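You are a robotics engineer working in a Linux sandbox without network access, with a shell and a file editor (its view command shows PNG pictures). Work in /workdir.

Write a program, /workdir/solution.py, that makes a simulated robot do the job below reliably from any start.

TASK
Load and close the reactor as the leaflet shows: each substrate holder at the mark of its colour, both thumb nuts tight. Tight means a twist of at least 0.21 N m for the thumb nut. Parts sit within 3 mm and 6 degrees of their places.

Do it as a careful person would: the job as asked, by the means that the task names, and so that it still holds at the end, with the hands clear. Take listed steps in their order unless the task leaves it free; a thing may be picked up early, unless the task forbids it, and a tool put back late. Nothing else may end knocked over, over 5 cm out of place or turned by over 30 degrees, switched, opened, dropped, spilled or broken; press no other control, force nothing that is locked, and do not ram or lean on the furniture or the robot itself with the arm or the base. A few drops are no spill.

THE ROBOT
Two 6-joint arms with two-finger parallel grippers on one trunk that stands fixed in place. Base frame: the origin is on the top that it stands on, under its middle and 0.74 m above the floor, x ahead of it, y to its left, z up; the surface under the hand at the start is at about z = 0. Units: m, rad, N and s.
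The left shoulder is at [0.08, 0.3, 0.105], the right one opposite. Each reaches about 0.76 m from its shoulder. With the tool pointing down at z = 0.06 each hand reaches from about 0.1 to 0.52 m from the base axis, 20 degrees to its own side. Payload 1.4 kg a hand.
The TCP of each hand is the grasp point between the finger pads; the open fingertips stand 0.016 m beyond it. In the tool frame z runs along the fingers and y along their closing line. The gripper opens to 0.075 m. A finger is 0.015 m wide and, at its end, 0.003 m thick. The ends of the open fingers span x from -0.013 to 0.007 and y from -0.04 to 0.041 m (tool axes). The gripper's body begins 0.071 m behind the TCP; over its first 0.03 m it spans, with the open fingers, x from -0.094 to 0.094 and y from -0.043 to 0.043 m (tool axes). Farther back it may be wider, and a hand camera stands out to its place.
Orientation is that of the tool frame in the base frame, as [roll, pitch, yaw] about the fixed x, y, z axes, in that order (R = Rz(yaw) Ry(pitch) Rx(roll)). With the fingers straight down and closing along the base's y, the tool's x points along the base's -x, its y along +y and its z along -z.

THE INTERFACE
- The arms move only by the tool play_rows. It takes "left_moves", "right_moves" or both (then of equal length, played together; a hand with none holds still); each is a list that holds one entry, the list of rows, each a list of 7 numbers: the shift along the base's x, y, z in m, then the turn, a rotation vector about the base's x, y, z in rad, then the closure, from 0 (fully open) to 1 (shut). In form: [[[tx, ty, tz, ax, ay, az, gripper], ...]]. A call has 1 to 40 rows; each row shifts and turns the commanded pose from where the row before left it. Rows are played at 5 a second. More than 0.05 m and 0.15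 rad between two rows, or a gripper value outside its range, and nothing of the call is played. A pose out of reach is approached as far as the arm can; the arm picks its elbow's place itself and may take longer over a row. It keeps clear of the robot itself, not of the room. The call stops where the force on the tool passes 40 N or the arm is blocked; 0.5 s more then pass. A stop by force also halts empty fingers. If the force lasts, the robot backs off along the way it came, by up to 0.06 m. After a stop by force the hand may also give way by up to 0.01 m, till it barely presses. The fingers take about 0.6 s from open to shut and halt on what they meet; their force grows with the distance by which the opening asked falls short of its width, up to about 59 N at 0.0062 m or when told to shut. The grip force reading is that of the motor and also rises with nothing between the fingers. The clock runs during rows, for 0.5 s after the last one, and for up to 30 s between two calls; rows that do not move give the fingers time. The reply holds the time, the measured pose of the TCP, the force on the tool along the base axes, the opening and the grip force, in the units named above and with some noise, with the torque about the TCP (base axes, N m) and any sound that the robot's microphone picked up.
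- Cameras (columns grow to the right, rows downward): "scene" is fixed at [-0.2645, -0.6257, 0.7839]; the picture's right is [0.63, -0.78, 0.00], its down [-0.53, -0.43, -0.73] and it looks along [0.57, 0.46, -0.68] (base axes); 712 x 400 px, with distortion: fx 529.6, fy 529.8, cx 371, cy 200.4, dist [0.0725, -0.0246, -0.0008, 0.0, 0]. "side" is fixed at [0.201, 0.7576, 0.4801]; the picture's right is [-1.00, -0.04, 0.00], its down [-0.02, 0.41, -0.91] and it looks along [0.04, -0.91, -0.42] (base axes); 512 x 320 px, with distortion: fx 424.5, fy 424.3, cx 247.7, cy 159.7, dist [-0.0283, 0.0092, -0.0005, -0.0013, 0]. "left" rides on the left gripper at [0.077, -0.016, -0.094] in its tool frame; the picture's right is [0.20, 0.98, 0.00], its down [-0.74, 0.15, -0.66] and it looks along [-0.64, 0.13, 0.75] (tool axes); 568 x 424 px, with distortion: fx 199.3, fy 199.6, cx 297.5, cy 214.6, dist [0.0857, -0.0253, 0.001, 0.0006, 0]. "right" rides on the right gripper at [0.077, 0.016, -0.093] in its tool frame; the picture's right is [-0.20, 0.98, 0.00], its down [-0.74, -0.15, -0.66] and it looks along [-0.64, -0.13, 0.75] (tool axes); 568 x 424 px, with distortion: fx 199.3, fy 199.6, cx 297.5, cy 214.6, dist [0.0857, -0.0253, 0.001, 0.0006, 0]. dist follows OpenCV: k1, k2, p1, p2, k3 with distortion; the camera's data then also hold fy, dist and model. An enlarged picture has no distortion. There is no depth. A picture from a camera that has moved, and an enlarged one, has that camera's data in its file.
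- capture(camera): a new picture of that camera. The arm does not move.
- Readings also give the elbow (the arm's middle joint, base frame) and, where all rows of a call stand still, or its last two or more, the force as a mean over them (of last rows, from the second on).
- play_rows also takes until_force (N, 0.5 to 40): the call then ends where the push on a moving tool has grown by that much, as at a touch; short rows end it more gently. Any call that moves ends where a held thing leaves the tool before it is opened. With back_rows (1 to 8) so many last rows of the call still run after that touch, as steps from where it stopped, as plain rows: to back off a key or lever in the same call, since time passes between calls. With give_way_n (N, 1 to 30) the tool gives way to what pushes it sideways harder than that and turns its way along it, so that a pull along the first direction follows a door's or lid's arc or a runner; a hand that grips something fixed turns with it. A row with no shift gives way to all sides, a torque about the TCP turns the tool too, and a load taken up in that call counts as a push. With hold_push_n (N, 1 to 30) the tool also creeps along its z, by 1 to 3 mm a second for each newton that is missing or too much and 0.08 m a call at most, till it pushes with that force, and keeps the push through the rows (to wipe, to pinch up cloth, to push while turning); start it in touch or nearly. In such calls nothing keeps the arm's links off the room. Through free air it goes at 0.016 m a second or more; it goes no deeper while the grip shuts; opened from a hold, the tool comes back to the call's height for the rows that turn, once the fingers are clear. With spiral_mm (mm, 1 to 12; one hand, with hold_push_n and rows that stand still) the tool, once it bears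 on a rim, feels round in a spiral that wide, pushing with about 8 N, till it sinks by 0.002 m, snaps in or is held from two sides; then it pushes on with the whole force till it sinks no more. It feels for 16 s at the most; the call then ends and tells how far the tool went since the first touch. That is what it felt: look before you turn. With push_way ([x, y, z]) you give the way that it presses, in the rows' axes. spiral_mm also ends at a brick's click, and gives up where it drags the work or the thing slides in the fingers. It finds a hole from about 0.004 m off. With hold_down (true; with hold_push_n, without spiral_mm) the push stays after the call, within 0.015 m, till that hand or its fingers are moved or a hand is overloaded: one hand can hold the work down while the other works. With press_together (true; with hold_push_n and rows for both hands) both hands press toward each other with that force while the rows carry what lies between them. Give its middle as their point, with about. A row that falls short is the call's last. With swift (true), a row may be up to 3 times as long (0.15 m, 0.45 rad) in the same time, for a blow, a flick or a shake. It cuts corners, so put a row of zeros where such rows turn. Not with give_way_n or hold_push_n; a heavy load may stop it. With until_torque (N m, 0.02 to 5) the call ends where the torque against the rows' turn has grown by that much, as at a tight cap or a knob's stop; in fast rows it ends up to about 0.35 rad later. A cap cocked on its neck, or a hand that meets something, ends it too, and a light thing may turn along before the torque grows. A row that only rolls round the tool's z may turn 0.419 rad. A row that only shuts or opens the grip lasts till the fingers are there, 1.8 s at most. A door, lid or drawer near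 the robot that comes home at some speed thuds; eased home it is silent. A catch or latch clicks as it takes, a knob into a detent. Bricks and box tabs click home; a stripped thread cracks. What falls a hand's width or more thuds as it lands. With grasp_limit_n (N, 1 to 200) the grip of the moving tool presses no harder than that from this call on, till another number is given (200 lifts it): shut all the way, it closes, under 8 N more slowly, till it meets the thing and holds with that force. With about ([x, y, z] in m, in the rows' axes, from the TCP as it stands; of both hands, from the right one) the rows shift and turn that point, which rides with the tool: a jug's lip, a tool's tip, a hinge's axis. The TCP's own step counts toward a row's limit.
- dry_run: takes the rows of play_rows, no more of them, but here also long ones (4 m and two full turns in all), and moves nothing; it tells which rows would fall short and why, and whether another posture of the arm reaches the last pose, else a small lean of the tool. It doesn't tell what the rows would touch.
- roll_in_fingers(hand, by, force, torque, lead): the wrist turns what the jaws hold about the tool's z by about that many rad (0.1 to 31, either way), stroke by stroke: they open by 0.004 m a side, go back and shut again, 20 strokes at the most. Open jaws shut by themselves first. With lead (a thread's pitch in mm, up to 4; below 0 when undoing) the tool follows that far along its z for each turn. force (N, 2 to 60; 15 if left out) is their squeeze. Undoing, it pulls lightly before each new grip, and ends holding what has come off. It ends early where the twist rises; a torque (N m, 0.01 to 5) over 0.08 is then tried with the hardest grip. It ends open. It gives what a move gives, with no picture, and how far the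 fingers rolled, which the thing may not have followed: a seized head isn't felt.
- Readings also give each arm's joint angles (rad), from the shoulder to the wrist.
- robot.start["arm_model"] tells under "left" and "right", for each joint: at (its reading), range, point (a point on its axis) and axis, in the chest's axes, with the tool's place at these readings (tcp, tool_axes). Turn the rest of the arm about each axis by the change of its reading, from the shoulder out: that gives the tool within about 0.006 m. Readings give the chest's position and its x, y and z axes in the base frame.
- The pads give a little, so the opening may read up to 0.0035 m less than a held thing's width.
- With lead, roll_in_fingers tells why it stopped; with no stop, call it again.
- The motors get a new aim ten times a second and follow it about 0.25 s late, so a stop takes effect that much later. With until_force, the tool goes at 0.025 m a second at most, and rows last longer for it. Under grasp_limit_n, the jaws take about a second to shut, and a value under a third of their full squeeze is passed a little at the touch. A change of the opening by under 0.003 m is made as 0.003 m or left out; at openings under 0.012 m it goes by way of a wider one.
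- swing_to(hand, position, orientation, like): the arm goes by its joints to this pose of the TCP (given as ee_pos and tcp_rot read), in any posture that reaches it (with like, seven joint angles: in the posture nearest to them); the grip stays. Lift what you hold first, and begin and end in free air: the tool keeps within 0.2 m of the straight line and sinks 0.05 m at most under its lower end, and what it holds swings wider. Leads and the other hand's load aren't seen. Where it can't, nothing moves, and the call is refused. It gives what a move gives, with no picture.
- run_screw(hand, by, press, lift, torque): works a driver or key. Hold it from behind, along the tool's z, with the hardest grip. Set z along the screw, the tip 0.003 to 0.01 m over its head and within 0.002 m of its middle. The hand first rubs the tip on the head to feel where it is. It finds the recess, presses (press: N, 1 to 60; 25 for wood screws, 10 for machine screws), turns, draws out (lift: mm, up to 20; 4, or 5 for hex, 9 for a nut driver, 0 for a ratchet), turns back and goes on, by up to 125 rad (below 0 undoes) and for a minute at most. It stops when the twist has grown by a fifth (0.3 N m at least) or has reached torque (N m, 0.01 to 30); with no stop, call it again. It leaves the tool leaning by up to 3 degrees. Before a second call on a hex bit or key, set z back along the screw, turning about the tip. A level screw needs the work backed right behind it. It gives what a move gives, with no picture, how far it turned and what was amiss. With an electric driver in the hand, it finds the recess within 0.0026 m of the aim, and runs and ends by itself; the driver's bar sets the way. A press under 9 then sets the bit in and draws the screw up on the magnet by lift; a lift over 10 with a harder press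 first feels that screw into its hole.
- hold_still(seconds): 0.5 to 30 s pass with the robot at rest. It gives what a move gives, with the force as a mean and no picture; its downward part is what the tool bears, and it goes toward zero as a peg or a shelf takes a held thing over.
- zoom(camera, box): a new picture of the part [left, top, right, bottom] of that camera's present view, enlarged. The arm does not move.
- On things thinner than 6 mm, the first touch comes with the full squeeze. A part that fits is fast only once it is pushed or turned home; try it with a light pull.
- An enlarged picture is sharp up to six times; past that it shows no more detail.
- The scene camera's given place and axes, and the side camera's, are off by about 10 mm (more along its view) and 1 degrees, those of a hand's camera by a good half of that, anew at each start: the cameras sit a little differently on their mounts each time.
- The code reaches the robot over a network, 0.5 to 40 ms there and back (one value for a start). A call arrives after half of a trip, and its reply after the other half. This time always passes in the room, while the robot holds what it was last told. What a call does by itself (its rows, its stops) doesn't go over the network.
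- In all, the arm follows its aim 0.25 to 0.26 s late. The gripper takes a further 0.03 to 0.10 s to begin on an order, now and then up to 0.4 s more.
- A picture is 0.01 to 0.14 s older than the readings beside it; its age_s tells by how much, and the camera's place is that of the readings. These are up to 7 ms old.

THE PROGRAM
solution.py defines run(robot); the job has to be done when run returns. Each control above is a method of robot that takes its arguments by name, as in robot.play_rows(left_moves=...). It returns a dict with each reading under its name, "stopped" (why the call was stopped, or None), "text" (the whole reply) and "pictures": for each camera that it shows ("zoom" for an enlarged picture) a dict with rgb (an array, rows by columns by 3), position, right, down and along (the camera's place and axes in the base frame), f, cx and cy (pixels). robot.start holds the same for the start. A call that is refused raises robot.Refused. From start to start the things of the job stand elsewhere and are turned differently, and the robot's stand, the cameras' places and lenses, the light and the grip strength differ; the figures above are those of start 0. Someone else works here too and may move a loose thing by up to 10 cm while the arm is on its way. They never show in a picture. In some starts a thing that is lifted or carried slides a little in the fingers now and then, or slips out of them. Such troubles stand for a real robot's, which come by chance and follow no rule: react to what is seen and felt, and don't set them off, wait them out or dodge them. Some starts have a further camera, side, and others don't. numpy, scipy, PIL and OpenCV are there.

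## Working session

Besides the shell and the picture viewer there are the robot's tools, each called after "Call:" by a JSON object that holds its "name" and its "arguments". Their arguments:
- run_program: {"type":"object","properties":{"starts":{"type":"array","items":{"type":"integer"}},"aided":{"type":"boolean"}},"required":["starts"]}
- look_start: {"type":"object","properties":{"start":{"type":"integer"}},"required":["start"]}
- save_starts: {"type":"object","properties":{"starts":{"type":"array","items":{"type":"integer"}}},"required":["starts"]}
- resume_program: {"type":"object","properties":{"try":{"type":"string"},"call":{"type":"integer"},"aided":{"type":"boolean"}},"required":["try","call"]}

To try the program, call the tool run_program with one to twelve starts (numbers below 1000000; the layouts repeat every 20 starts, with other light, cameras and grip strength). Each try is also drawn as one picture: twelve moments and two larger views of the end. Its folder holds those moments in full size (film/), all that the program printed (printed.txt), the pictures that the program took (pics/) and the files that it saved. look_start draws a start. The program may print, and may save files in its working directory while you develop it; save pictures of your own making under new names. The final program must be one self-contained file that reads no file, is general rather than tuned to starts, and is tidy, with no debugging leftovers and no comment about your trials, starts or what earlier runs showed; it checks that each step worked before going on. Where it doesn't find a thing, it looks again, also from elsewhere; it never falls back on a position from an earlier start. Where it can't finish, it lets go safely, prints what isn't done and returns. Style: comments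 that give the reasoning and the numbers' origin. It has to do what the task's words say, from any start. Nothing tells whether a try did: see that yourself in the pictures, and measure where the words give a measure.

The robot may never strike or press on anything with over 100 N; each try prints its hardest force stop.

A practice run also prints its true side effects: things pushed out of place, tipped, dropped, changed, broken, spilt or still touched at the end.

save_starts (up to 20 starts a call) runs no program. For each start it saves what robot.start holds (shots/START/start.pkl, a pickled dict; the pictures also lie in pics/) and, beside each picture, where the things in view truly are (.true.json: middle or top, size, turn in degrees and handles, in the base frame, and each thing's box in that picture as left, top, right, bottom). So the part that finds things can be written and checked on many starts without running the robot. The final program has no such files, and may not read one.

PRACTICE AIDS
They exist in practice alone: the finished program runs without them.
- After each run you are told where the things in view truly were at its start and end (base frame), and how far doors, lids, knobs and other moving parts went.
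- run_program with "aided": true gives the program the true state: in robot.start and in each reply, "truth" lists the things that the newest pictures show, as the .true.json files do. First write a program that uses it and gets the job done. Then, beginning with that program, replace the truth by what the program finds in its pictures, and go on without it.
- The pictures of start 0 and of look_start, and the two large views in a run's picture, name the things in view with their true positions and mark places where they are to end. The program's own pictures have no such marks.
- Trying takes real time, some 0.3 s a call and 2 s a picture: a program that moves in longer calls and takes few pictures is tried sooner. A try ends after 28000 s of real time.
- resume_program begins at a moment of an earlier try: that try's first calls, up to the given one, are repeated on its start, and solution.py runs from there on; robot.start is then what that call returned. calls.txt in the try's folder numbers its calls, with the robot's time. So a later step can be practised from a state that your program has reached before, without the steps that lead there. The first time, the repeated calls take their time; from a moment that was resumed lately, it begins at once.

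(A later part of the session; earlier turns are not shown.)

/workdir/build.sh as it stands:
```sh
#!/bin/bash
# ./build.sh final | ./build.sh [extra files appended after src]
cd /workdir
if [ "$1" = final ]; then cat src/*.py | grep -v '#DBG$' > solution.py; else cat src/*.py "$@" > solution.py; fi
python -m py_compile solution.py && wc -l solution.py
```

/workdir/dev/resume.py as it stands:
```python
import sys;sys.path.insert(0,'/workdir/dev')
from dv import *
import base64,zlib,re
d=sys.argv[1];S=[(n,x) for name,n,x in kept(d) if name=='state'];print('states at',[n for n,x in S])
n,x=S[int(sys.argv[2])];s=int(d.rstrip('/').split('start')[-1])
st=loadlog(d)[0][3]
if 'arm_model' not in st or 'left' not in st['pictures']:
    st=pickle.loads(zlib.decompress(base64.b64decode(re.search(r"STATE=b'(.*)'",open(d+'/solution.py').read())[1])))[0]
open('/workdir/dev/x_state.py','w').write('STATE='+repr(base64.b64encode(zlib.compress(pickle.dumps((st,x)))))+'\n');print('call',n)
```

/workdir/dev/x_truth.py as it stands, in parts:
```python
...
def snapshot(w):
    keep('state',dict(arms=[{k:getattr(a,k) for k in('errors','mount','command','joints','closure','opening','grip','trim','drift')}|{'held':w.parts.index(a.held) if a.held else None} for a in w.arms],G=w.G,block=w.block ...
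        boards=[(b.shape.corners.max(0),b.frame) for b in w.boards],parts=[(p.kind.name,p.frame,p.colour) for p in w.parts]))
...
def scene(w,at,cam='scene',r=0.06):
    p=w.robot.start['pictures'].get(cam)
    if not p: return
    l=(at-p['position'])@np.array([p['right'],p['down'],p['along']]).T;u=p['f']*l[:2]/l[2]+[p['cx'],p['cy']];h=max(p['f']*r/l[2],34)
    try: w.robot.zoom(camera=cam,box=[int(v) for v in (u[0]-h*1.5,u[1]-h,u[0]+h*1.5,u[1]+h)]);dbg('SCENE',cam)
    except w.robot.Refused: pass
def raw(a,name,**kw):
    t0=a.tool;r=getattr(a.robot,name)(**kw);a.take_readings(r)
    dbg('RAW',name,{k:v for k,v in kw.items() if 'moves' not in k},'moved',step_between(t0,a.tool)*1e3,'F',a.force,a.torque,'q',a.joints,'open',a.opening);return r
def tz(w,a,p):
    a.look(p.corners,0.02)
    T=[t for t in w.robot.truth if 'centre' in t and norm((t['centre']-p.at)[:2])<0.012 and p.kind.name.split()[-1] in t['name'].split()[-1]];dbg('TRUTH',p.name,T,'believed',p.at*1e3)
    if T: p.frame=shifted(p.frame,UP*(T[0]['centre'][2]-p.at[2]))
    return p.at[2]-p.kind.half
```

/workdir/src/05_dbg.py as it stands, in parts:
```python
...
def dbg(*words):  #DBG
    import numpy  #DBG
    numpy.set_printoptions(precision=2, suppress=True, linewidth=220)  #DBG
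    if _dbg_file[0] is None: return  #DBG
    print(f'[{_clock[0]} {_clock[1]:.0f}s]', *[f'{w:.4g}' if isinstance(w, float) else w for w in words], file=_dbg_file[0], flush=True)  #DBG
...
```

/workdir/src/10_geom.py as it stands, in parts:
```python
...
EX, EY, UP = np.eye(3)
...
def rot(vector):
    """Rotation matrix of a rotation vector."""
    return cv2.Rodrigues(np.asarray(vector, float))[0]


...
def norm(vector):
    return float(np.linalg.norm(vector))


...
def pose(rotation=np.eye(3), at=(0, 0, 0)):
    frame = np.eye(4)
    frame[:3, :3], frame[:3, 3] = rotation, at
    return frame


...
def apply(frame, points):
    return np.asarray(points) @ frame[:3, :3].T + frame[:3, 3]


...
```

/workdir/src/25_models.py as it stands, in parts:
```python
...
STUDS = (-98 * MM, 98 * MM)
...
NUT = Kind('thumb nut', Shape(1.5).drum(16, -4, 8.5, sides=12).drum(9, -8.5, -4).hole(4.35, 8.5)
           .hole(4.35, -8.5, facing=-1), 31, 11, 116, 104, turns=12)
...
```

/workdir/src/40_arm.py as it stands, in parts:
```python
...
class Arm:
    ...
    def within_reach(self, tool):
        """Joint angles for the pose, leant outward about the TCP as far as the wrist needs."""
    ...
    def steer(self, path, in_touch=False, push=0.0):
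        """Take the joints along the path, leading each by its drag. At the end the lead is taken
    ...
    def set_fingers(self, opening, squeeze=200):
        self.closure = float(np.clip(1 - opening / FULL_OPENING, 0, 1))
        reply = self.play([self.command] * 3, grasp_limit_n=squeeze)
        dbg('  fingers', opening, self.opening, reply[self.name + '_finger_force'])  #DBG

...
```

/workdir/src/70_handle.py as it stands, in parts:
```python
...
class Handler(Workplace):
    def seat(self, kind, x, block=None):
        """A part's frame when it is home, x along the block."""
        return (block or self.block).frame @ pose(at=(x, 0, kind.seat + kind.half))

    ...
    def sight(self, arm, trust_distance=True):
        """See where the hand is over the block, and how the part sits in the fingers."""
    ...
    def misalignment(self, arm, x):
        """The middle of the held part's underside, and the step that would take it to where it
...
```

```bash
cd /workdir; cat > dev/v.sh <<'E'
#!/bin/bash
# v.sh RUN from to : compact log
awk -v a=$2 -v b=$3 '{if (match($0,/^\[[0-9]+/)) n=substr($0,2,RLENGTH-1)+0; if (n>=a && n<=b) print}' runs/$1/dbg.txt | sed -E 's/trim \[[^]]*\]//; s/steer [0-9]+ left \[[^]]*\]/steer/; s/ +/ /g; s/([0-9]\.[0-9])[0-9]([] ])/\1\2/g' | cut -c1-${4:-200}
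E
chmod +x dev/v.sh; dev/v.sh 017_start0 77 200; dev/v.sh 017_start12 77 200 | head -12
```

```text
[78 137s] pick thumb nut (0.9629257886725313, 136) [-2.0 -1.9 0.4 4.1 0.3 -5.4]
[79 139s] steer [ 0. 0.4 -1.7] F [ 1.4 -0.3 -0.1] [ 0.0 0. -0.0]
[80 139s] pick thumb nut (0.8814158921321744, 136) [-0.8 -0.5 0.2 -0.6 -1.3 -0.1]
[81 141s] steer [-0.5 0.8 -1.2] F [ 0.8 -0.4 1.2] [0. 0. 0.0]
[82 143s] steer [ 2.0 -1.0 1.1] F [-1.6 2.5 -0.8] [-0.0 -0.0 -0.0]
[83 145s] steer [ 1.5 -1.3 0.7] F [-1.4 0.6 -1.4] [0.0 0. 0.0]
[84 146s] steer [-1.4 1.4 -0.7] F [-0.3 -0.2 -0.6] [0. 0. 0.0]
[85 148s] fingers 0 0.0291 59
[85 148s] gripped 0.0291 [ 0.6 2.1 14.7] [ 85.6 -5.1 -996.3]
[86 150s] steer [ 0.4 -0.9 -0.1] F [-0.6 0.3 -0.8] [-0.0 -0.0 0.0]
[88 157s] steer [-0.6 0.3 -1.5] F [ 1. -0.2 0.5] [0. 0. 0.0]
[90 157s] sight 0.9501 [-0.2 -0.0 14.6] [73. -4.] block 0.907 [ 1.2 -0.5 -0.5 2.7 -0.1 -1.1]
[90 157s] miss [ -1.8 2.2 -13.0 -10.9 1.9 0. ] [([0.391, -0.196, 0.137], 1)]
[91 158s] steer [-0.2 0.8 2.3] F [ 0.1 0.2 -0.9] [ 0. -0.0 -0.0]
[93 158s] sight 0.9579 [-0.2 -0.0 14.6] [72. -2.] block 0.9394 [ 1.3 -0.1 -0.3 3.9 -1.9 -0.9]
[93 158s] miss [ 0.3 -1.2 -3.0 0.4 7.9 0. ] [([0.389, -0.193, 0.127], 0)]
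[93 158s] NUDGE [ 0.2 0.7 0. 1.8 -1.1 0. ]
[94 161s] steer [-0.9 0.5 0.1] F [ 0.9 -0.5 -0.7] [ 0.0 -0.0 0.0]
[94 161s] miss [-0.8 -1.4 -3.1 -0.2 12.9 0. ] [([0.39, -0.192, 0.127], 0)]
[94 161s] NUDGE [-1.0 0.5 0. 1.1 3.6 0. ]
[95 163s] steer [ 1.3 -1.1 0.1] F [ 1. 0.4 -1. ] [ 0.0 0.0 -0.0]
[95 163s] miss [ 1.6 -3.2 -3.0 -4.9 4.1 0. ] [([0.388, -0.191, 0.126], 0)]
[95 163s] NUDGE [ 1.5 -1.2 0. -3.5 -5.1 0. ]
[96 166s] steer [0.4 0.2 0.5] F [-0.5 0.9 -1.4] [0.0 0.0 0.0]
[96 166s] miss [ 0.5 -1.6 -2.1 3.4 8.4 0. ] [([0.389, -0.193, 0.126], 0)]
[96 166s] miss [ 0.5 -1.6 -2.1 3.4 8.4 0. ] [([0.389, -0.193, 0.126], 0)]
[96 166s] DIP
[97 167s] steer [ 0.5 1.2 -7. ] F [-0.6 -1.1 2.1] [-0.1 0.0 -0.0]
[99 167s] sight 0.9395 [-0.7 0.0 14.3 ] [53. -2.] block 0.9402 [ 1.6 -0.9 -0.7 2.7 -2.3 3.6]
[99 167s] miss [-0.0 0.2 -0.0 -7.1 5.0 0. ] [([0.389, -0.195, 0.123], 0)]
[100 167s] SCENE scene
[101 167s] SCENE side
[102 169s] steer [-0.3 -0.0 1.7] F [2.4 0.9 0.9] [-0.0 0.0 -0.0]
[102 169s] miss [ 0.0 0.2 -4.1 -11.2 18.4 0. ] [([0.389, -0.194, 0.127], 1)]
[102 169s] miss [ 0.0 0.2 -4.1 -11.2 18.4 0. ] [([0.389, -0.194, 0.127], 1)]
[102 169s] DIP
[103 171s] steer [ 0.2 -0.3 -6.4] F [ 0.8 -1. 1.4] [-0.0 0.0 0. ]
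[105 171s] sight 0.9975 [-0.8 0.0 14.3] [57. -2.] block 0.9302 [ 1.1 -0.8 -0.1 3.6 -2.5 4.2 ]
[105 171s] miss [-0.0 -0.1 -0.2 -5.2 3.0 0. ] [([0.389, -0.194, 0.123], 0)]
[106 171s] SCENE scene
[107 171s] SCENE side
[108 173s] steer [ 0.1 0.0 -0.7] F [1.3 0.1 0. ] [-0.0 -0.0 -0.0]
[108 173s] miss [ 0.2 -0.1 -6.7 -8.3 22.8 0. ] [([0.389, -0.194, 0.129], 1)]
[108 173s] miss [ 0.2 -0.1 -6.7 -8.3 22.8 0. ] [([0.389, -0.194, 0.129], 1)]
[108 173s] DIP
[109 175s] steer [ 0.8 -0.2 -7.4] F [-1.1 -0.6 2.8] [ 0.0 -0.2 -0.0]
[111 175s] sight 0.9666 [-1.0 0.0 14.2] [56. -5.] block 0.9272 [ 1.1 -1.3 -0.5 3.2 -1.6 3.2]
[111 175s] miss [ 0.0 0.2 -0.1 -4.2 2.0 0. ] [([0.389, -0.195, 0.123], 0)]
[112 175s] SCENE scene
[113 175s] SCENE side
[113 175s] Traceback (most recent call last):
 File "solution.py", line 1375, in run
 main(w)
 ~~~~^^^
 File "solution.py", line 1406, in main
 if w.block.at[1]<-0.18: return nut(w)
 ~~~^^^
 File "solution.py", line 1402, in nut
 a.shift(foot,np.array([0,0,0,0,0,-0.6]),push=3);w.sight(a);w.misalignment(a,x)
 ~~~~~~~^^^^^^^^^^^^^^^^^^^^^^^^^^^^^^^^^^^^^^^^
 File "solution.py", line 738, in shift
 self.glide(moved(pose(at=point), step) @ pose(at=-point) @ self.tool, **how)
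 ~~~~~~~~~~^^^^^^^^^^^^^^^^^^^^^^^^^^^^^^^^^^^^^^^^^^^^^^^^^^^^^^^^^^^^^^^^^^
 File "solution.py", line 726, in glide
 self.steer([self.within_reach(moved(start, share * step))
 ~~~~~~~~~~~~~~~~~^^^^^^^^^^^^^^^^^^^^^^^^^^^^
 File "solution.py", line 705, in within_reach
 raise Trouble(f'the {self.name} arm cannot reach there')
<run_path>.Trouble: the right arm cannot reach there

[78 140s] pick liner (0.8768507684464981, 151) [ 1.8 -0.5 0.9 1.2 4.6 2.7 ]
[79 143s] steer [0.3 0.2 0.4] F [ 1. -0.5 0.3] [ 0.0 -0.0 0.0]
[80 143s] pick liner (0.9172185430463576, 132) [-0.8 1.8 -1.7 -8.4 0.2 0.1]
[81 146s] steer [-0.0 0.1 -0.0] F [ 1.4 -0.2 1.3] [ 0.0 0.0 -0.0]
[82 147s] fingers 0 0.0349 56.5
[82 147s] gripped 0.0349 [-2.0 -0. 30.3] [ 76.1 -2.3 -997.0]
[83 149s] REPLY play_rows stopped in row 8 (left hand): the held thing left the tool; the commanded pose is now the measured one ['stopped in row 8 (left hand): the held thing left the tool; the comma
[83 149s] Traceback (most recent call last):
 File "solution.py", line 1375, in run
 main(w)
 ~~~~^^^
 File "solution.py", line 1408, in main
```

```bash
cd /workdir && dev/v.sh 017_start6 76 300 170 | grep -E 'plan|DIP|PUSH|TRUTH|gripped|pick|NUDGE' | cut -c1-130 | tr '\n' ' ' | sed 's/\(\[[0-9]* [0-9]*s\] plan left\)/\n\1/g'; echo; dev/v.sh 017_start6 235 280
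```

```text
[81 151s] plan left liner 1.411 (14.999999999999995, array([ 0.48, 0.22, 1.87, 0.95, 1.84, -1.5])) [81 151s] plan right liner 8.819 (50.00000000000001, array([1.04, 0.86, 1.04, 0.34, 1.69, 0.0])) [84 160s] pick liner (0.8713366690493209, 149) [-2.4 3.0 -0.8 5.2 -0.1 1.8] [86 163s] pick liner (0.8663802250016153, 149) [ 0.3 -0.0 0.4 -1.4 -1.3 -0.0] [88 167s] gripped 0.0348 [-6.1 -0.3 31.4] [ 261.3 1.3 -965.2] [99 181s] NUDGE [-0.9 0.3 0. 0.2 1.6 0. ] [103 185s] NUDGE [-1.0 0.2 0. 0.2 1.2 -0. ] [104 188s] NUDGE [-0.7 -0.3 0. -0.5 -5.6 0. ] [105 190s] DIP 0 [108 192s] PUSH 5 [111 194s] PUSH 10 [117 198s] NUDGE [ 0.6 0.1 0. 4.4 -5.0 0. ] [118 200s] NUDGE [-0.5 0.5 0. 4.7 0.2 -0. ] [119 203s] DIP 1 [122 205s] PUSH 5 [125 207s] PUSH 5 [128 208s] PUSH 10 [131 210s] PUSH 15 [134 212s] PUSH 15 [143 219s] TRUTH liner [{'name': 'white liner', 'centre': [0.288, -0.149, 0.046], 'size': [0.036, 0.036, 0.052], 'yaw': -170.0, 't 
[143 219s] plan left liner 0.3911 (4.999999999999992, array([ 0.57, 0.19, 1.87, 0.99, 1.65, -1.4])) [143 219s] plan right liner inf None [145 223s] pick liner (0.8677540071494214, 151) [-1.4 3.9 -0.1 -3.1 -1.3 -0.5] [147 226s] pick liner (0.8499100035931691, 153) [-0.2 -0.9 -0.4 0.8 -0.1 -0.1 ] [149 229s] gripped 0.0348 [-0.9 0.4 29. ] [ 84.8 -6.8 -996.3] [160 244s] NUDGE [ 0.4 1.5 0. 10.0 -4.9 0. ] [161 246s] NUDGE [ 0.6 0.1 0. 4.4 -4.8 0. ] [162 248s] DIP 0 [165 250s] PUSH 5 [168 252s] PUSH 5 [171 254s] PUSH 5 [174 256s] PUSH 5 [177 258s] PUSH 10 [186 266s] TRUTH liner [] believed [247.7 -96.7 46.7] 
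[186 266s] plan left liner 0.351 (0.0, array([0.46, 0.26, 1.74, 1.03, 1.57, 1.5])) [186 266s] plan right liner inf None [188 269s] pick liner (0.8474890498469518, 153) [-1.5 2.8 -1.0 6.6 5.6 -1.4] [191 273s] pick liner (0.8582565556343017, 153) [ 0.4 -0.8 0.2 -0.5 -2.7 -0.2] [196 282s] gripped 0.0348 [-0.2 -2.3 27.8] [ 1.4 8.3 -999.9] [204 291s] NUDGE [-0.7 -1.5 0. -3.9 0.7 0. ] [205 294s] NUDGE [-1.9 -0.1 0. 3.0 2.3 -0. ] [206 296s] NUDGE [ 0.4 -1.0 0. 1.2 -8.9 -0. ] [207 298s] DIP 0 [210 300s] PUSH 5 [213 302s] PUSH 5 [216 304s] PUSH 5 [219 306s] PUSH 10 [228 314s] TRUTH liner [] believed [218.4 -49.0 47.0] 
[228 314s] plan left blue holder 1.626 (15.000000000000018, array([ 1.14, -0.28, 2.31, 1. , 1.85, -1.5])) [228 314s] plan right blue holder inf None [230 320s] pick blue holder (0.9812056627766838, 119) [ -2.1 1.6 -1.1 -14.4 18.2 -0.7] [232 322s] pick blue holder (0.9724857685009487, 125) [ 0.2 -1.2 -0.1 -4.2 -1.1 0.2] [234 326s] gripped 0.0216 [-6.1 0.6 35.9] [ 260.8 -6.9 -965.3] [245 337s] NUDGE [-0.0 -2.0 0. -7.5 0.9 0. ] [246 340s] NUDGE [-0.0 -1.6 0. -3.4 -2.9 0. ] [247 342s] NUDGE [-1.1 -1.3 0. -3.6 -3. 0. ] [248 344s] NUDGE [-0.2 0.6 0. 6.2 -9.2 0. ] [252 348s] DIP 0 [255 350s] PUSH 5 [258 352s] PUSH 5 [261 354s] PUSH 5 [264 356s] PUSH 10 [273 363s] TRUTH blue holder [] believed [ 278.3 -144.1 52.8] 
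[273 363s] plan left orange holder 0.7615 (9.999999999999975, array([ 0.58, -0.33, 2.33, 1.04, 1.39, 1.5])) [273 363s] plan right orange holder inf None [275 371s] pick orange holder (0.9752380952380951, 126) [-1.4 2.6 -0.9 30.0 -2.8 0.6] [277 374s] pick orange holder (0.9668508287292817, 131) [-0.7 -0.5 -0.3 3.5 -0.3 0.0] [279 377s] gripped 0.0219 [-3.0 -0.7 35.6] [ 173.7 2.9 -984.7] 
[235 328s] steer [-0.3 0.2 -0. ] F [ 0.2 0.4 -1.5] [-0.0 -0.0 0.0]
[237 333s] steer [-1.8 7.2 -3.3] F [-1.7 7.8 -4. ] [-0.2 -0.0 -0.0]
[239 333s] sight 0.9343 [-5.8 0.2 35.8] [236. -2.] block 0.6882 [ 0.9 0.2 -1.6 13.3 -4. -2.4]
[239 333s] miss [ -3.6 10.5 -13.3 18.0 35.8 -0. ] []
[240 335s] steer [ 1.3 -5.2 4.9] F [ 0.7 -4.5 0.8] [ 0.0 -0.0 0.0]
[242 335s] sight 0.9596 [-5.8 0.2 35.8] [235. -2.] block 0.8298 [-1.2 -0.9 -0.8 11.4 -3.5 -5.9]
[242 335s] miss [ 4.1 -5.9 -0.8 -19.0 -5.8 0. ] []
[243 337s] steer [ 1.2 -0.9 1.9] F [ 1.2 -3.3 -0.1] [0.0 0. 0.0]
[245 337s] sight 0.9599 [-5.8 0.2 35.8] [235. -3.] block 0.8212 [ 0.2 -0.0 -0.5 13.9 -5.5 -3.3]
[245 337s] miss [-0.1 -1.8 -3.3 -0.6 3.0 0. ] []
[245 337s] NUDGE [-0.0 -2.0 0. -7.5 0.9 0. ]
[246 340s] steer [-0.2 -1.3 0.8] F [ 0.5 -3.1 1.5] [ 0.0 0. -0.0]
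[246 340s] miss [-0.1 -1.5 -2.5 1.7 -1.3 0. ] []
[246 340s] NUDGE [-0.0 -1.6 0. -3.4 -2.9 0. ]
[247 342s] steer [-1.0 -1.1 -2.8] F [-0.6 2.8 -1.8] [0.0 0.0 0.0]
[247 342s] miss [-1.2 -1.0 -5.4 7.4 0.4 0. ] [([0.289, -0.148, 0.108], 0)]
[247 342s] NUDGE [-1.1 -1.3 0. -3.6 -3. 0. ]
[248 344s] steer [-0.2 0.5 1.3] F [ 0.2 -0.2 -0.2] [ 0.0 -0.0 0. ]
[248 344s] miss [-0.3 0.8 -3.7 13.9 -6.8 0. ] [([0.289, -0.149, 0.107], 1)]
[248 344s] NUDGE [-0.2 0.6 0. 6.2 -9.2 0. ]
[249 347s] steer [ 0. -0.1 1.8] F [-1.1 2.3 -3.1] [-0.0 0.0 0.0]
[249 347s] miss [-0.0 -0.0 -1.8 9.1 -8.3 0. ] [([0.289, -0.149, 0.105], 1)]
[250 348s] steer [-0.2 0.1 -0.7] F [-1.7 3.5 -2.6] [ 0. 0. -0.0]
[252 348s] sight 0.978 [-5.8 0.2 35.8] [235. -2.] block 0.8547 [ 0.5 -0.3 -0.3 10.5 -4.1 -2.0]
[252 348s] miss [-0.5 0.4 -6.0 14.2 -2.8 -0. ] []
[252 348s] miss [-0.5 0.4 -6.0 14.2 -2.8 -0. ] []
[252 348s] DIP 0
[253 350s] steer [ 0.6 -0.8 -0.7] F [-1.8 4.6 -1.4] [-0.0 0.0 0.0]
[255 350s] sight 0.9677 [-5.9 0.2 35.8] [239. -2.] block 0.8573 [ 0.8 -0.1 -0.5 11.0 -4.0 -1.7]
[255 350s] miss [ 0.2 -1.3 6.5 -11.1 -16.1 0. ] []
[255 350s] PUSH 5
[256 352s] steer [ 0.8 1.5 23.2 ] F [-0.3 0.3 -0.7] [-0.0 -0.0 0. ]
[258 352s] sight 0.9751 [-5.8 0.2 35.9] [235. -3.] block 0.819 [ 2.3 -0.0 -1.0 9.7 -6. 0.4]
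[258 352s] miss [ 1.4 -1.8 34.1 -26.4 -25.9 0. ] []
[258 352s] PUSH 5
[259 354s] steer [-0.5 1.9 11.5] F [ 1.5 -3.8 3.4] [ 0.0 -0.0 -0.0]
[261 354s] sight 1 [-5.2 0.2 36.3] [211. -3.] block 0.8182 [ 3.3 0.4 -0.0 11.3 -9.1 0.7]
[261 354s] miss [ -0.5 -1.0 48.9 -11.1 13.4 0. ] [([0.289, -0.148, 0.054], 1)]
[261 354s] PUSH 5
[262 356s] steer [-0.1 0.2 1.1] F [-0.2 3.4 4.1] [ 0.0 -0.0 0.0]
[264 356s] sight 1 [-5.2 0.2 36.3 ] [211. -3.] block 0.8023 [ 2.7 0.0 1.7 10.9 -13. -1.1]
[264 356s] miss [-0.4 -0.6 49.2 -3.5 10.9 0. ] [([0.289, -0.148, 0.054], 1)]
[264 356s] PUSH 10
[265 358s] steer [ 1.0 -0.4 -0.4] F [-2.5 3.5 7.8] [ 0.0 -0.1 0.0]
[267 358s] sight 1 [-5.2 0.2 36.3 ] [211. -3.] block 0.8154 [ 3.6 -0.9 2.2 9.1 -17.6 0.6 ]
[267 358s] miss [-0.4 -0.5 49.1 -4. 8.2 0. ] []
[268 359s] steer [-1.3 0.7 -2.5] F [-0.7 0.4 0.7] [ 0.0 0.0 -0.0]
[270 359s] sight 1 [-5.2 0.2 36.3] [209. -3.] block 0.8329 [ 1.4 -0.2 -0.0 9.9 -6.0 -0.6]
[270 359s] miss [-0.8 -0.3 49.1 -2.1 12.9 0. ] [([0.289, -0.149, 0.054], 1)]
[271 361s] fingers 0.031 0.0308 0
[272 363s] steer [ 1.2 -0.4 -0.0] F [-2.7 6.7 -3.1] [-0.0 0.0 -0.0]
[273 363s] TRUTH blue holder [] believed [ 278.3 -144.1 52.8]
[273 363s] plan left orange holder 0.7615 (9.999999999999975, array([ 0.58, -0.33, 2.33, 1.04, 1.39, 1.5]))
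[273 363s] plan right orange holder inf None
[275 371s] pick orange holder (0.9752380952380951, 126) [-1.4 2.6 -0.9 30.0 -2.8 0.6]
[276 374s] steer [-0.6 0.5 0.4] F [ 2.2 -0.1 1.3] [ 0.0 0.0 -0.0]
[277 374s] pick orange holder (0.9668508287292817, 131) [-0.7 -0.5 -0.3 3.5 -0.3 0.0]
[278 375s] steer [-0.1 -0.4 0.5 ] F [ 1.1 -0.4 -0.8] [0.0 0.0 0. ]
[279 377s] fingers 0 0.0219 53
[279 377s] gripped 0.0219 [-3.0 -0.7 35.6] [ 173.7 2.9 -984.7]
[280 379s] steer [ 0.8 -0.5 1.7 ] F [ 0.9 0.4 -1. ] [-0.0 -0.0 -0.0]
[280 379s] Traceback (most recent call last):
 File "solution.py", line 1375, in run
 main(w)
 ~~~~^^^
 File "solution.py", line 1409, in main
 for c,x in zip(w.colours,BORES): p=[p for p in w.parts if p.colour==c][0];HOLDER.seat=min(tz(w,move(w,p,x),p),0.03)
 ~~~~^^^^^^^
 File "solution.py", line 1354, in move
 if insert: w.insert(a,x)
 ~~~~~~~~^^^^^
 File "solution.py", line 1294, in insert
 self.bring(arm, x)
 ~~~~~~~~~~^^^^^^^^
 File "solution.py", line 1234, in bring
 raise Trouble(f'the {arm.held.name} cannot be put in as it is held')
<run_path>.Trouble: the orange holder cannot be put in as it is held
```

```bash
cd /workdir
cat > dev/x_b.py <<'E'
def main(w):
    a=w.arms[1];p=a.held;x=min(STUDS,key=lambda x:norm(w.seat(NUT,x)[:3,3]-p.at));dbg(a.joints)
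    def turn(ang,step=0.13,push=0,**o):
        foot=apply(w.block.frame,(x,0,0.12));n=math.ceil(abs(ang)/step)
        path=[a.within_reach(pose(at=foot)@pose(rot(UP*t))@pose(at=-foot)@a.tool) for t in np.linspace(0,ang,n+1)[1:]]
        a.steer(path,push=push,in_touch=True);dbg('TURN',ang,a.joints)
    turn(-1.95-a.joints[5],push=3);w.sight(a);w.misalignment(a,x);tz(w,a,p)
    for k in range(4):
        a.steer([a.joints],in_touch=True);a.set_fingers(0.048);tz(w,a,p)
        turn(3.665);tz(w,a,p);a.set_fingers(0,20)
        turn(-3.665,push=3*(k<2));w.sight(a);w.misalignment(a,x);tz(w,a,p)
    snapshot(w)
    for k in range(2):
        raw(a,'roll_in_fingers',hand=a.name,by=12.56,lead=1.25);tz(w,a,p);scene(w,p.at)
E
python dev/resume.py runs/017_start0 -1; ./build.sh dev/x_state.py dev/x_truth.py dev/x_b.py
```

```text
states at [76, 86, 90, 113]
call 113
1406 solution.py
```

Call:
{"name": "resume_program", "arguments": {"try": "017_start0", "call": 113, "aided": true}}

```text
start 0: the program ran to its end; ended at 175 s after 0 calls; force stops 0; side effects: reactor nut0 is still touched; picture: runs/018_start0/film.png
truly, at the start (base frame, m): reactor block middle [0.291, -0.193, 0.058], turned 179.0 degrees; white liner middle [0.416, 0.227, 0.034], turned 11.0 degrees; blue substrate holder middle [0.24, 0.14, 0.038], turned -96.0 degrees; liner lid middle [0.298, 0.206, 0.021], turned -179.0 degrees; white liner middle [0.389, 0.124, 0.034], turned -96.0 degrees; orange substrate holder middle [0.232, 0.068, 0.038], turned -96.0 degrees; liner lid middle [0.315, 0.132, 0.021], turned -96.0 degrees; white liner middle [0.381, 0.051, 0.034], turned -96.0 degrees; green substrate holder middle [0.248, 0.213, 0.038], turned -96.0 degrees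; liner lid middle [0.306, 0.06, 0.021], turned -96.0 degrees; clamp bar middle [0.353, -0.397, 0.024], turned -82.0 degrees; disc spring pack middle [0.218, -0.315, 0.014], turned -123.0 degrees; disc spring pack middle [0.3, -0.407, 0.014], turned -101.0 degrees; thumb nut middle [0.232, -0.491, 0.017], turned -163.0 degrees; thumb nut middle [0.3, -0.505, 0.017], turned -16.0 degrees; clamp board middle [0.304, -0.404, 0.01], turned -82.0 degrees
truly, at the end (base frame, m): reactor block middle [0.291, -0.193, 0.058], turned 179.0 degrees; white liner middle [0.416, 0.227, 0.034], turned 11.0 degrees; blue substrate holder middle [0.24, 0.14, 0.038], turned -96.0 degrees; liner lid middle [0.298, 0.206, 0.021], turned -179.0 degrees; white liner middle [0.389, 0.124, 0.034], turned -96.0 degrees; orange substrate holder middle [0.232, 0.068, 0.038], turned -96.0 degrees; liner lid middle [0.315, 0.132, 0.021], turned -96.0 degrees; white liner middle [0.381, 0.051, 0.034], turned -96.0 degrees; green substrate holder middle [0.248, 0.213, 0.038], turned -96.0 degrees; liner lid middle [0.306, 0.06, 0.021], turned -96.0 degrees; clamp bar middle [0.353, -0.397, 0.024], turned -82.0 degrees; disc spring pack middle [0.218, -0.315, 0.014], turned -123.0 degrees; disc spring pack middle [0.3, -0.407, 0.014], turned -101.0 degrees; thumb nut middle [0.389, -0.195, 0.123], turned 66.0 degrees; thumb nut middle [0.3, -0.505, 0.017], turned -16.0 degrees; blue t-shirt middle [0.237, 0.423, 0.044], its own corners (two of the hem, then the upper outer ends) [[0.143, 0.414, 0.003], [0.247, 0.441, 0.002], [0.156, 0.294, 0.012], [0.168, 0.482, 0.001]], the middle of its top edge [0.347, 0.39, 0.005], 12% lying open
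EXC Trouble('the right arm cannot reach there')
```

```bash
cd /workdir; head -4 runs/018_start0/dbg.txt | cut -c1-200; grep -E 'line|Trouble' runs/018_start0/dbg.txt
```

```text
[0 175s] REPLY start None ['4.70 times; it has an f, cx and cy of its own']
[0 175s] [0.17 0.25 1.5  1.4  1.53 1.76]
[0 175s] Traceback (most recent call last):
  File "solution.py", line 1376, in run
  File "solution.py", line 1376, in run
  File "solution.py", line 1399, in main
  File "solution.py", line 1397, in turn
  File "solution.py", line 705, in within_reach
    raise Trouble(f'the {self.name} arm cannot reach there')
<run_path>.Trouble: the right arm cannot reach there
```

```bash
cd /workdir && sed -i 's/turn(-1.95-a.joints\[5\],push=3)/turn(-0.2,push=3)/; s/turn(3.665)/turn(3.14)/; s/turn(-3.665/turn(-3.14/' dev/x_b.py && ./build.sh dev/x_state.py dev/x_truth.py dev/x_b.py
```

```text
1406 solution.py
```

Call:
{"name": "resume_program", "arguments": {"try": "017_start0", "call": 113, "aided": true}}

```text
start 0: the program ran to its end; ended at 256 s after 50 calls; force stops 0; side effects: reactor nut0 is still touched; picture: runs/019_start0/film.png
truly, at the start (base frame, m): reactor block middle [0.291, -0.193, 0.058], turned 179.0 degrees; white liner middle [0.416, 0.227, 0.034], turned 11.0 degrees; blue substrate holder middle [0.24, 0.14, 0.038], turned -96.0 degrees; liner lid middle [0.298, 0.206, 0.021], turned -179.0 degrees; white liner middle [0.389, 0.124, 0.034], turned -96.0 degrees; orange substrate holder middle [0.232, 0.068, 0.038], turned -96.0 degrees; liner lid middle [0.315, 0.132, 0.021], turned -96.0 degrees; white liner middle [0.381, 0.051, 0.034], turned -96.0 degrees; green substrate holder middle [0.248, 0.213, 0.038],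 turned -96.0 degrees; liner lid middle [0.306, 0.06, 0.021], turned -96.0 degrees; clamp bar middle [0.353, -0.397, 0.024], turned -82.0 degrees; disc spring pack middle [0.218, -0.315, 0.014], turned -123.0 degrees; disc spring pack middle [0.3, -0.407, 0.014], turned -101.0 degrees; thumb nut middle [0.232, -0.491, 0.017], turned -163.0 degrees; thumb nut middle [0.3, -0.505, 0.017], turned -16.0 degrees; clamp board middle [0.304, -0.404, 0.01], turned -82.0 degrees
truly, at the end (base frame, m): reactor block middle [0.291, -0.193, 0.058], turned 179.0 degrees; white liner middle [0.416, 0.227, 0.034], turned 11.0 degrees; blue substrate holder middle [0.24, 0.14, 0.038], turned -96.0 degrees; liner lid middle [0.298, 0.206, 0.021], turned -179.0 degrees; white liner middle [0.389, 0.124, 0.034], turned -96.0 degrees; orange substrate holder middle [0.232, 0.068, 0.038], turned -96.0 degrees; liner lid middle [0.315, 0.132, 0.021], turned -96.0 degrees; white liner middle [0.381, 0.051, 0.034], turned -96.0 degrees; green substrate holder middle [0.248, 0.213, 0.038], turned -96.0 degrees; liner lid middle [0.306, 0.06, 0.021], turned -96.0 degrees; clamp bar middle [0.353, -0.397, 0.024], turned -82.0 degrees; disc spring pack middle [0.218, -0.315, 0.014], turned -123.0 degrees; disc spring pack middle [0.3, -0.407, 0.014], turned -101.0 degrees; thumb nut middle [0.389, -0.195, 0.121], turned -130.0 degrees; thumb nut middle [0.3, -0.505, 0.017], turned -16.0 degrees; blue t-shirt middle [0.237, 0.423, 0.044], its own corners (two of the hem, then the upper outer ends) [[0.143, 0.414, 0.003], [0.247, 0.441, 0.002], [0.156, 0.294, 0.012], [0.168, 0.482, 0.001]], the middle of its top edge [0.347, 0.39, 0.005], 12% lying open
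```

```bash
cd /workdir && dev/v.sh 019_start0 0 100 420 | sed "s/{'name': 'thumb nut', //; s/'size[^]]*], //" | grep -v '\[[0-9]* [0-9]*s\] sight'
```

```text
[0 175s] REPLY start None ['4.7 times; it has an f, cx and cy of its own']
[0 175s] [0.1 0.2 1.5 1.4 1.5 1.7]
[1 177s] steer [0.2 0.6 0.8] F [ 1.9 -0.9 2.4] [-0.0 0.1 0.0]
[1 177s] TURN -0.2 [0.1 0.2 1.5 1.3 1.5 1.9]
[3 177s] miss [ 0.0 0.1 0.0 -1.8 5.2 0. ] [([0.389, -0.195, 0.123], 0)]
[4 177s] TRUTH thumb nut ['centre': [0.389, -0.195, 0.123], 'yaw': 54.0, 'tilt': 0, 'foot_top_z': [0.115, 0.132]}] believed [ 397.7 -199.1 124.4]
[5 179s] steer [-0.4 -0.3 -0.6] F [ 0.2 -0.6 -1.6] [ 0.0 0.0 -0.0]
[6 180s] fingers 0.048 0.0479 0
[7 180s] TRUTH thumb nut ['centre': [0.389, -0.195, 0.123], 'yaw': 54.0, 'tilt': 0, 'foot_top_z': [0.115, 0.132]}] believed [ 397.7 -199.1 123. ]
[8 186s] steer [ 0.5 -1.7 -2.3] F [-0.8 0.8 -0.9] [-0.0 0. -0.0]
[8 186s] TURN 3.1 [ 0.4 0.4 1.2 1.5 1.6 -0.9 ]
[9 186s] TRUTH thumb nut ['centre': [0.389, -0.195, 0.123], 'yaw': 54.0, 'tilt': 0, 'foot_top_z': [0.115, 0.132]}] believed [ 397.7 -199.1 123. ]
[10 189s] fingers 0 0.0293 17.1
[11 195s] steer [0.9 1.1 2.1 ] F [ 1.9 -0.5 3. ] [-0.0 0.0 0.0]
[11 195s] TURN -3.1 [0.1 0.2 1.5 1.4 1.5 1.9]
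[13 195s] miss [ 0.2 0.2 0.9 -10.1 -3.7 0. ] [([0.389, -0.195, 0.123], 0)]
[14 195s] TRUTH thumb nut ['centre': [0.389, -0.195, 0.123], 'yaw': -125.0, 'tilt': 0, 'foot_top_z': [0.114, 0.131]}] believed [ 397.5 -199.3 123.5]
[15 197s] steer [ 0.0 0.3 -0.5] F [ 1.7 -0.1 -0.2] [-0.0 -0.0 -0.0]
[16 198s] fingers 0.048 0.0483 0.1
[17 198s] TRUTH thumb nut ['centre': [0.389, -0.195, 0.123], 'yaw': -125.0, 'tilt': 0, 'foot_top_z': [0.114, 0.131]}] believed [ 397.5 -199.3 123. ]
[18 205s] steer [-0.6 -1.0 -2.6] F [1.3 1.2 0.1] [-0.0 0.0 -0.0]
[18 205s] TURN 3.1 [ 0.4 0.4 1.2 1.4 1.6 -0.9 ]
[19 205s] TRUTH thumb nut ['centre': [0.389, -0.195, 0.123], 'yaw': -125.0, 'tilt': 0, 'foot_top_z': [0.114, 0.131]}] believed [ 397.5 -199.3 123. ]
[20 207s] fingers 0 0.0291 17.1
[21 214s] steer [0.9 1.4 1.4] F [-2. -2.7 0.5] [ 0.0 -0.0 0.0]
[21 214s] TURN -3.1 [0.1 0.2 1.5 1.4 1.5 1.9]
[23 214s] miss [ 2.0 3.8 -0.7 -85.5 11.6 -0. ] [([0.389, -0.195, 0.122], 0)]
[24 214s] TRUTH thumb nut ['centre': [0.389, -0.195, 0.122], 'yaw': 55.0, 'tilt': 0, 'foot_top_z': [0.113, 0.1]}] believed [ 395.6 -203.5 125.2]
[25 215s] steer [ 0.2 1.0 -0.0] F [ 2. -0.9 0.2] [0. 0.0 0.0]
[26 216s] fingers 0.048 0.0481 0.1
[27 216s] TRUTH thumb nut ['centre': [0.389, -0.195, 0.122], 'yaw': 55.0, 'tilt': 0, 'foot_top_z': [0.113, 0.1]}] believed [ 395.6 -203.5 122. ]
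[28 223s] steer [ 0.2 -0.9 -1.2] F [1.7 1.2 1.2] [ 0.0 0.0 -0.0]
[28 223s] TURN 3.1 [ 0.4 0.4 1.2 1.4 1.6 -0.8]
[29 223s] TRUTH thumb nut ['centre': [0.389, -0.195, 0.122], 'yaw': 55.0, 'tilt': 0, 'foot_top_z': [0.113, 0.1]}] believed [ 395.6 -203.5 122. ]
[30 225s] fingers 0 0.0291 17.2
[31 232s] steer [0.3 2.2 0.1] F [-0.1 -1.8 0.2] [-0.0 -0.0 -0.0]
[31 232s] TURN -3.1 [0.1 0.2 1.5 1.4 1.5 1.9]
[33 232s] miss [ 2.8 8.2 -1.3 -30.1 -1.7 0. ] []
[34 232s] TRUTH thumb nut [] believed [ 394.9 -207.4 125.8]
[35 233s] steer [ 0.2 1.0 -0.0] F [ 2.2 -0.2 0.6] [-0.0 0.0 0.0]
[36 235s] fingers 0.048 0.0481 0.1
[37 235s] TRUTH thumb nut [] believed [ 394.9 -207.4 125.8]
[38 241s] steer [ 0.1 -2.1 -0.1] F [3.7 2. 2.6] [-0.0 0.0 -0.0]
[38 241s] TURN 3.1 [ 0.4 0.4 1.2 1.4 1.5 -0.8]
[39 241s] TRUTH thumb nut [] believed [ 394.9 -207.4 125.8]
[40 245s] fingers 0 0 31.3
[41 251s] steer [-15.4 -1.9 -3.2] F [ 2.3 -0.6 -0.5] [ 0.0 -0.0 0.0]
[41 251s] TURN -3.1 [0.1 0.2 1.5 1.3 1.6 1.9]
[43 251s] miss [-13.9 12.1 -3.7 -47.8 73.5 0. ] []
[44 251s] TRUTH thumb nut [] believed [ 411.0 -211.5 128.2]
[45 254s] REPLY roll_in_fingers the jaws are shut, and hold nothing ['fingers rolled: 0.0', 'strokes: 0', 'stopped: the jaws are shut, and hold nothing']
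[45 254s] RAW roll_in_fingers {'hand': 'right', 'by': 12.56, 'lead': 1.25} moved [-0.0 0.1 0.0 0.9 0.1 0.0] F [ 2. -0.6 -1.2] [ 0.0 -0.0 0. ] q [0.1 0.2 1.5 1.3 1.6 1.9] open 0
[46 254s] TRUTH thumb nut [] believed [ 411.0 -211.5 128.2]
[47 254s] SCENE scene
[48 256s] REPLY roll_in_fingers the jaws are shut, and hold nothing ['fingers rolled: 0.0', 'strokes: 0', 'stopped: the jaws are shut, and hold nothing']
[48 256s] RAW roll_in_fingers {'hand': 'right', 'by': 12.56, 'lead': 1.25} moved [0. 0. 0. 0. 0. 0.] F [ 3.1 -0.7 -1. ] [ 0.0 -0.0 0.0] q [0.1 0.2 1.5 1.3 1.6 1.9] open 0
[49 256s] TRUTH thumb nut [] believed [ 411.0 -211.5 128.2]
[50 256s] SCENE scene
```

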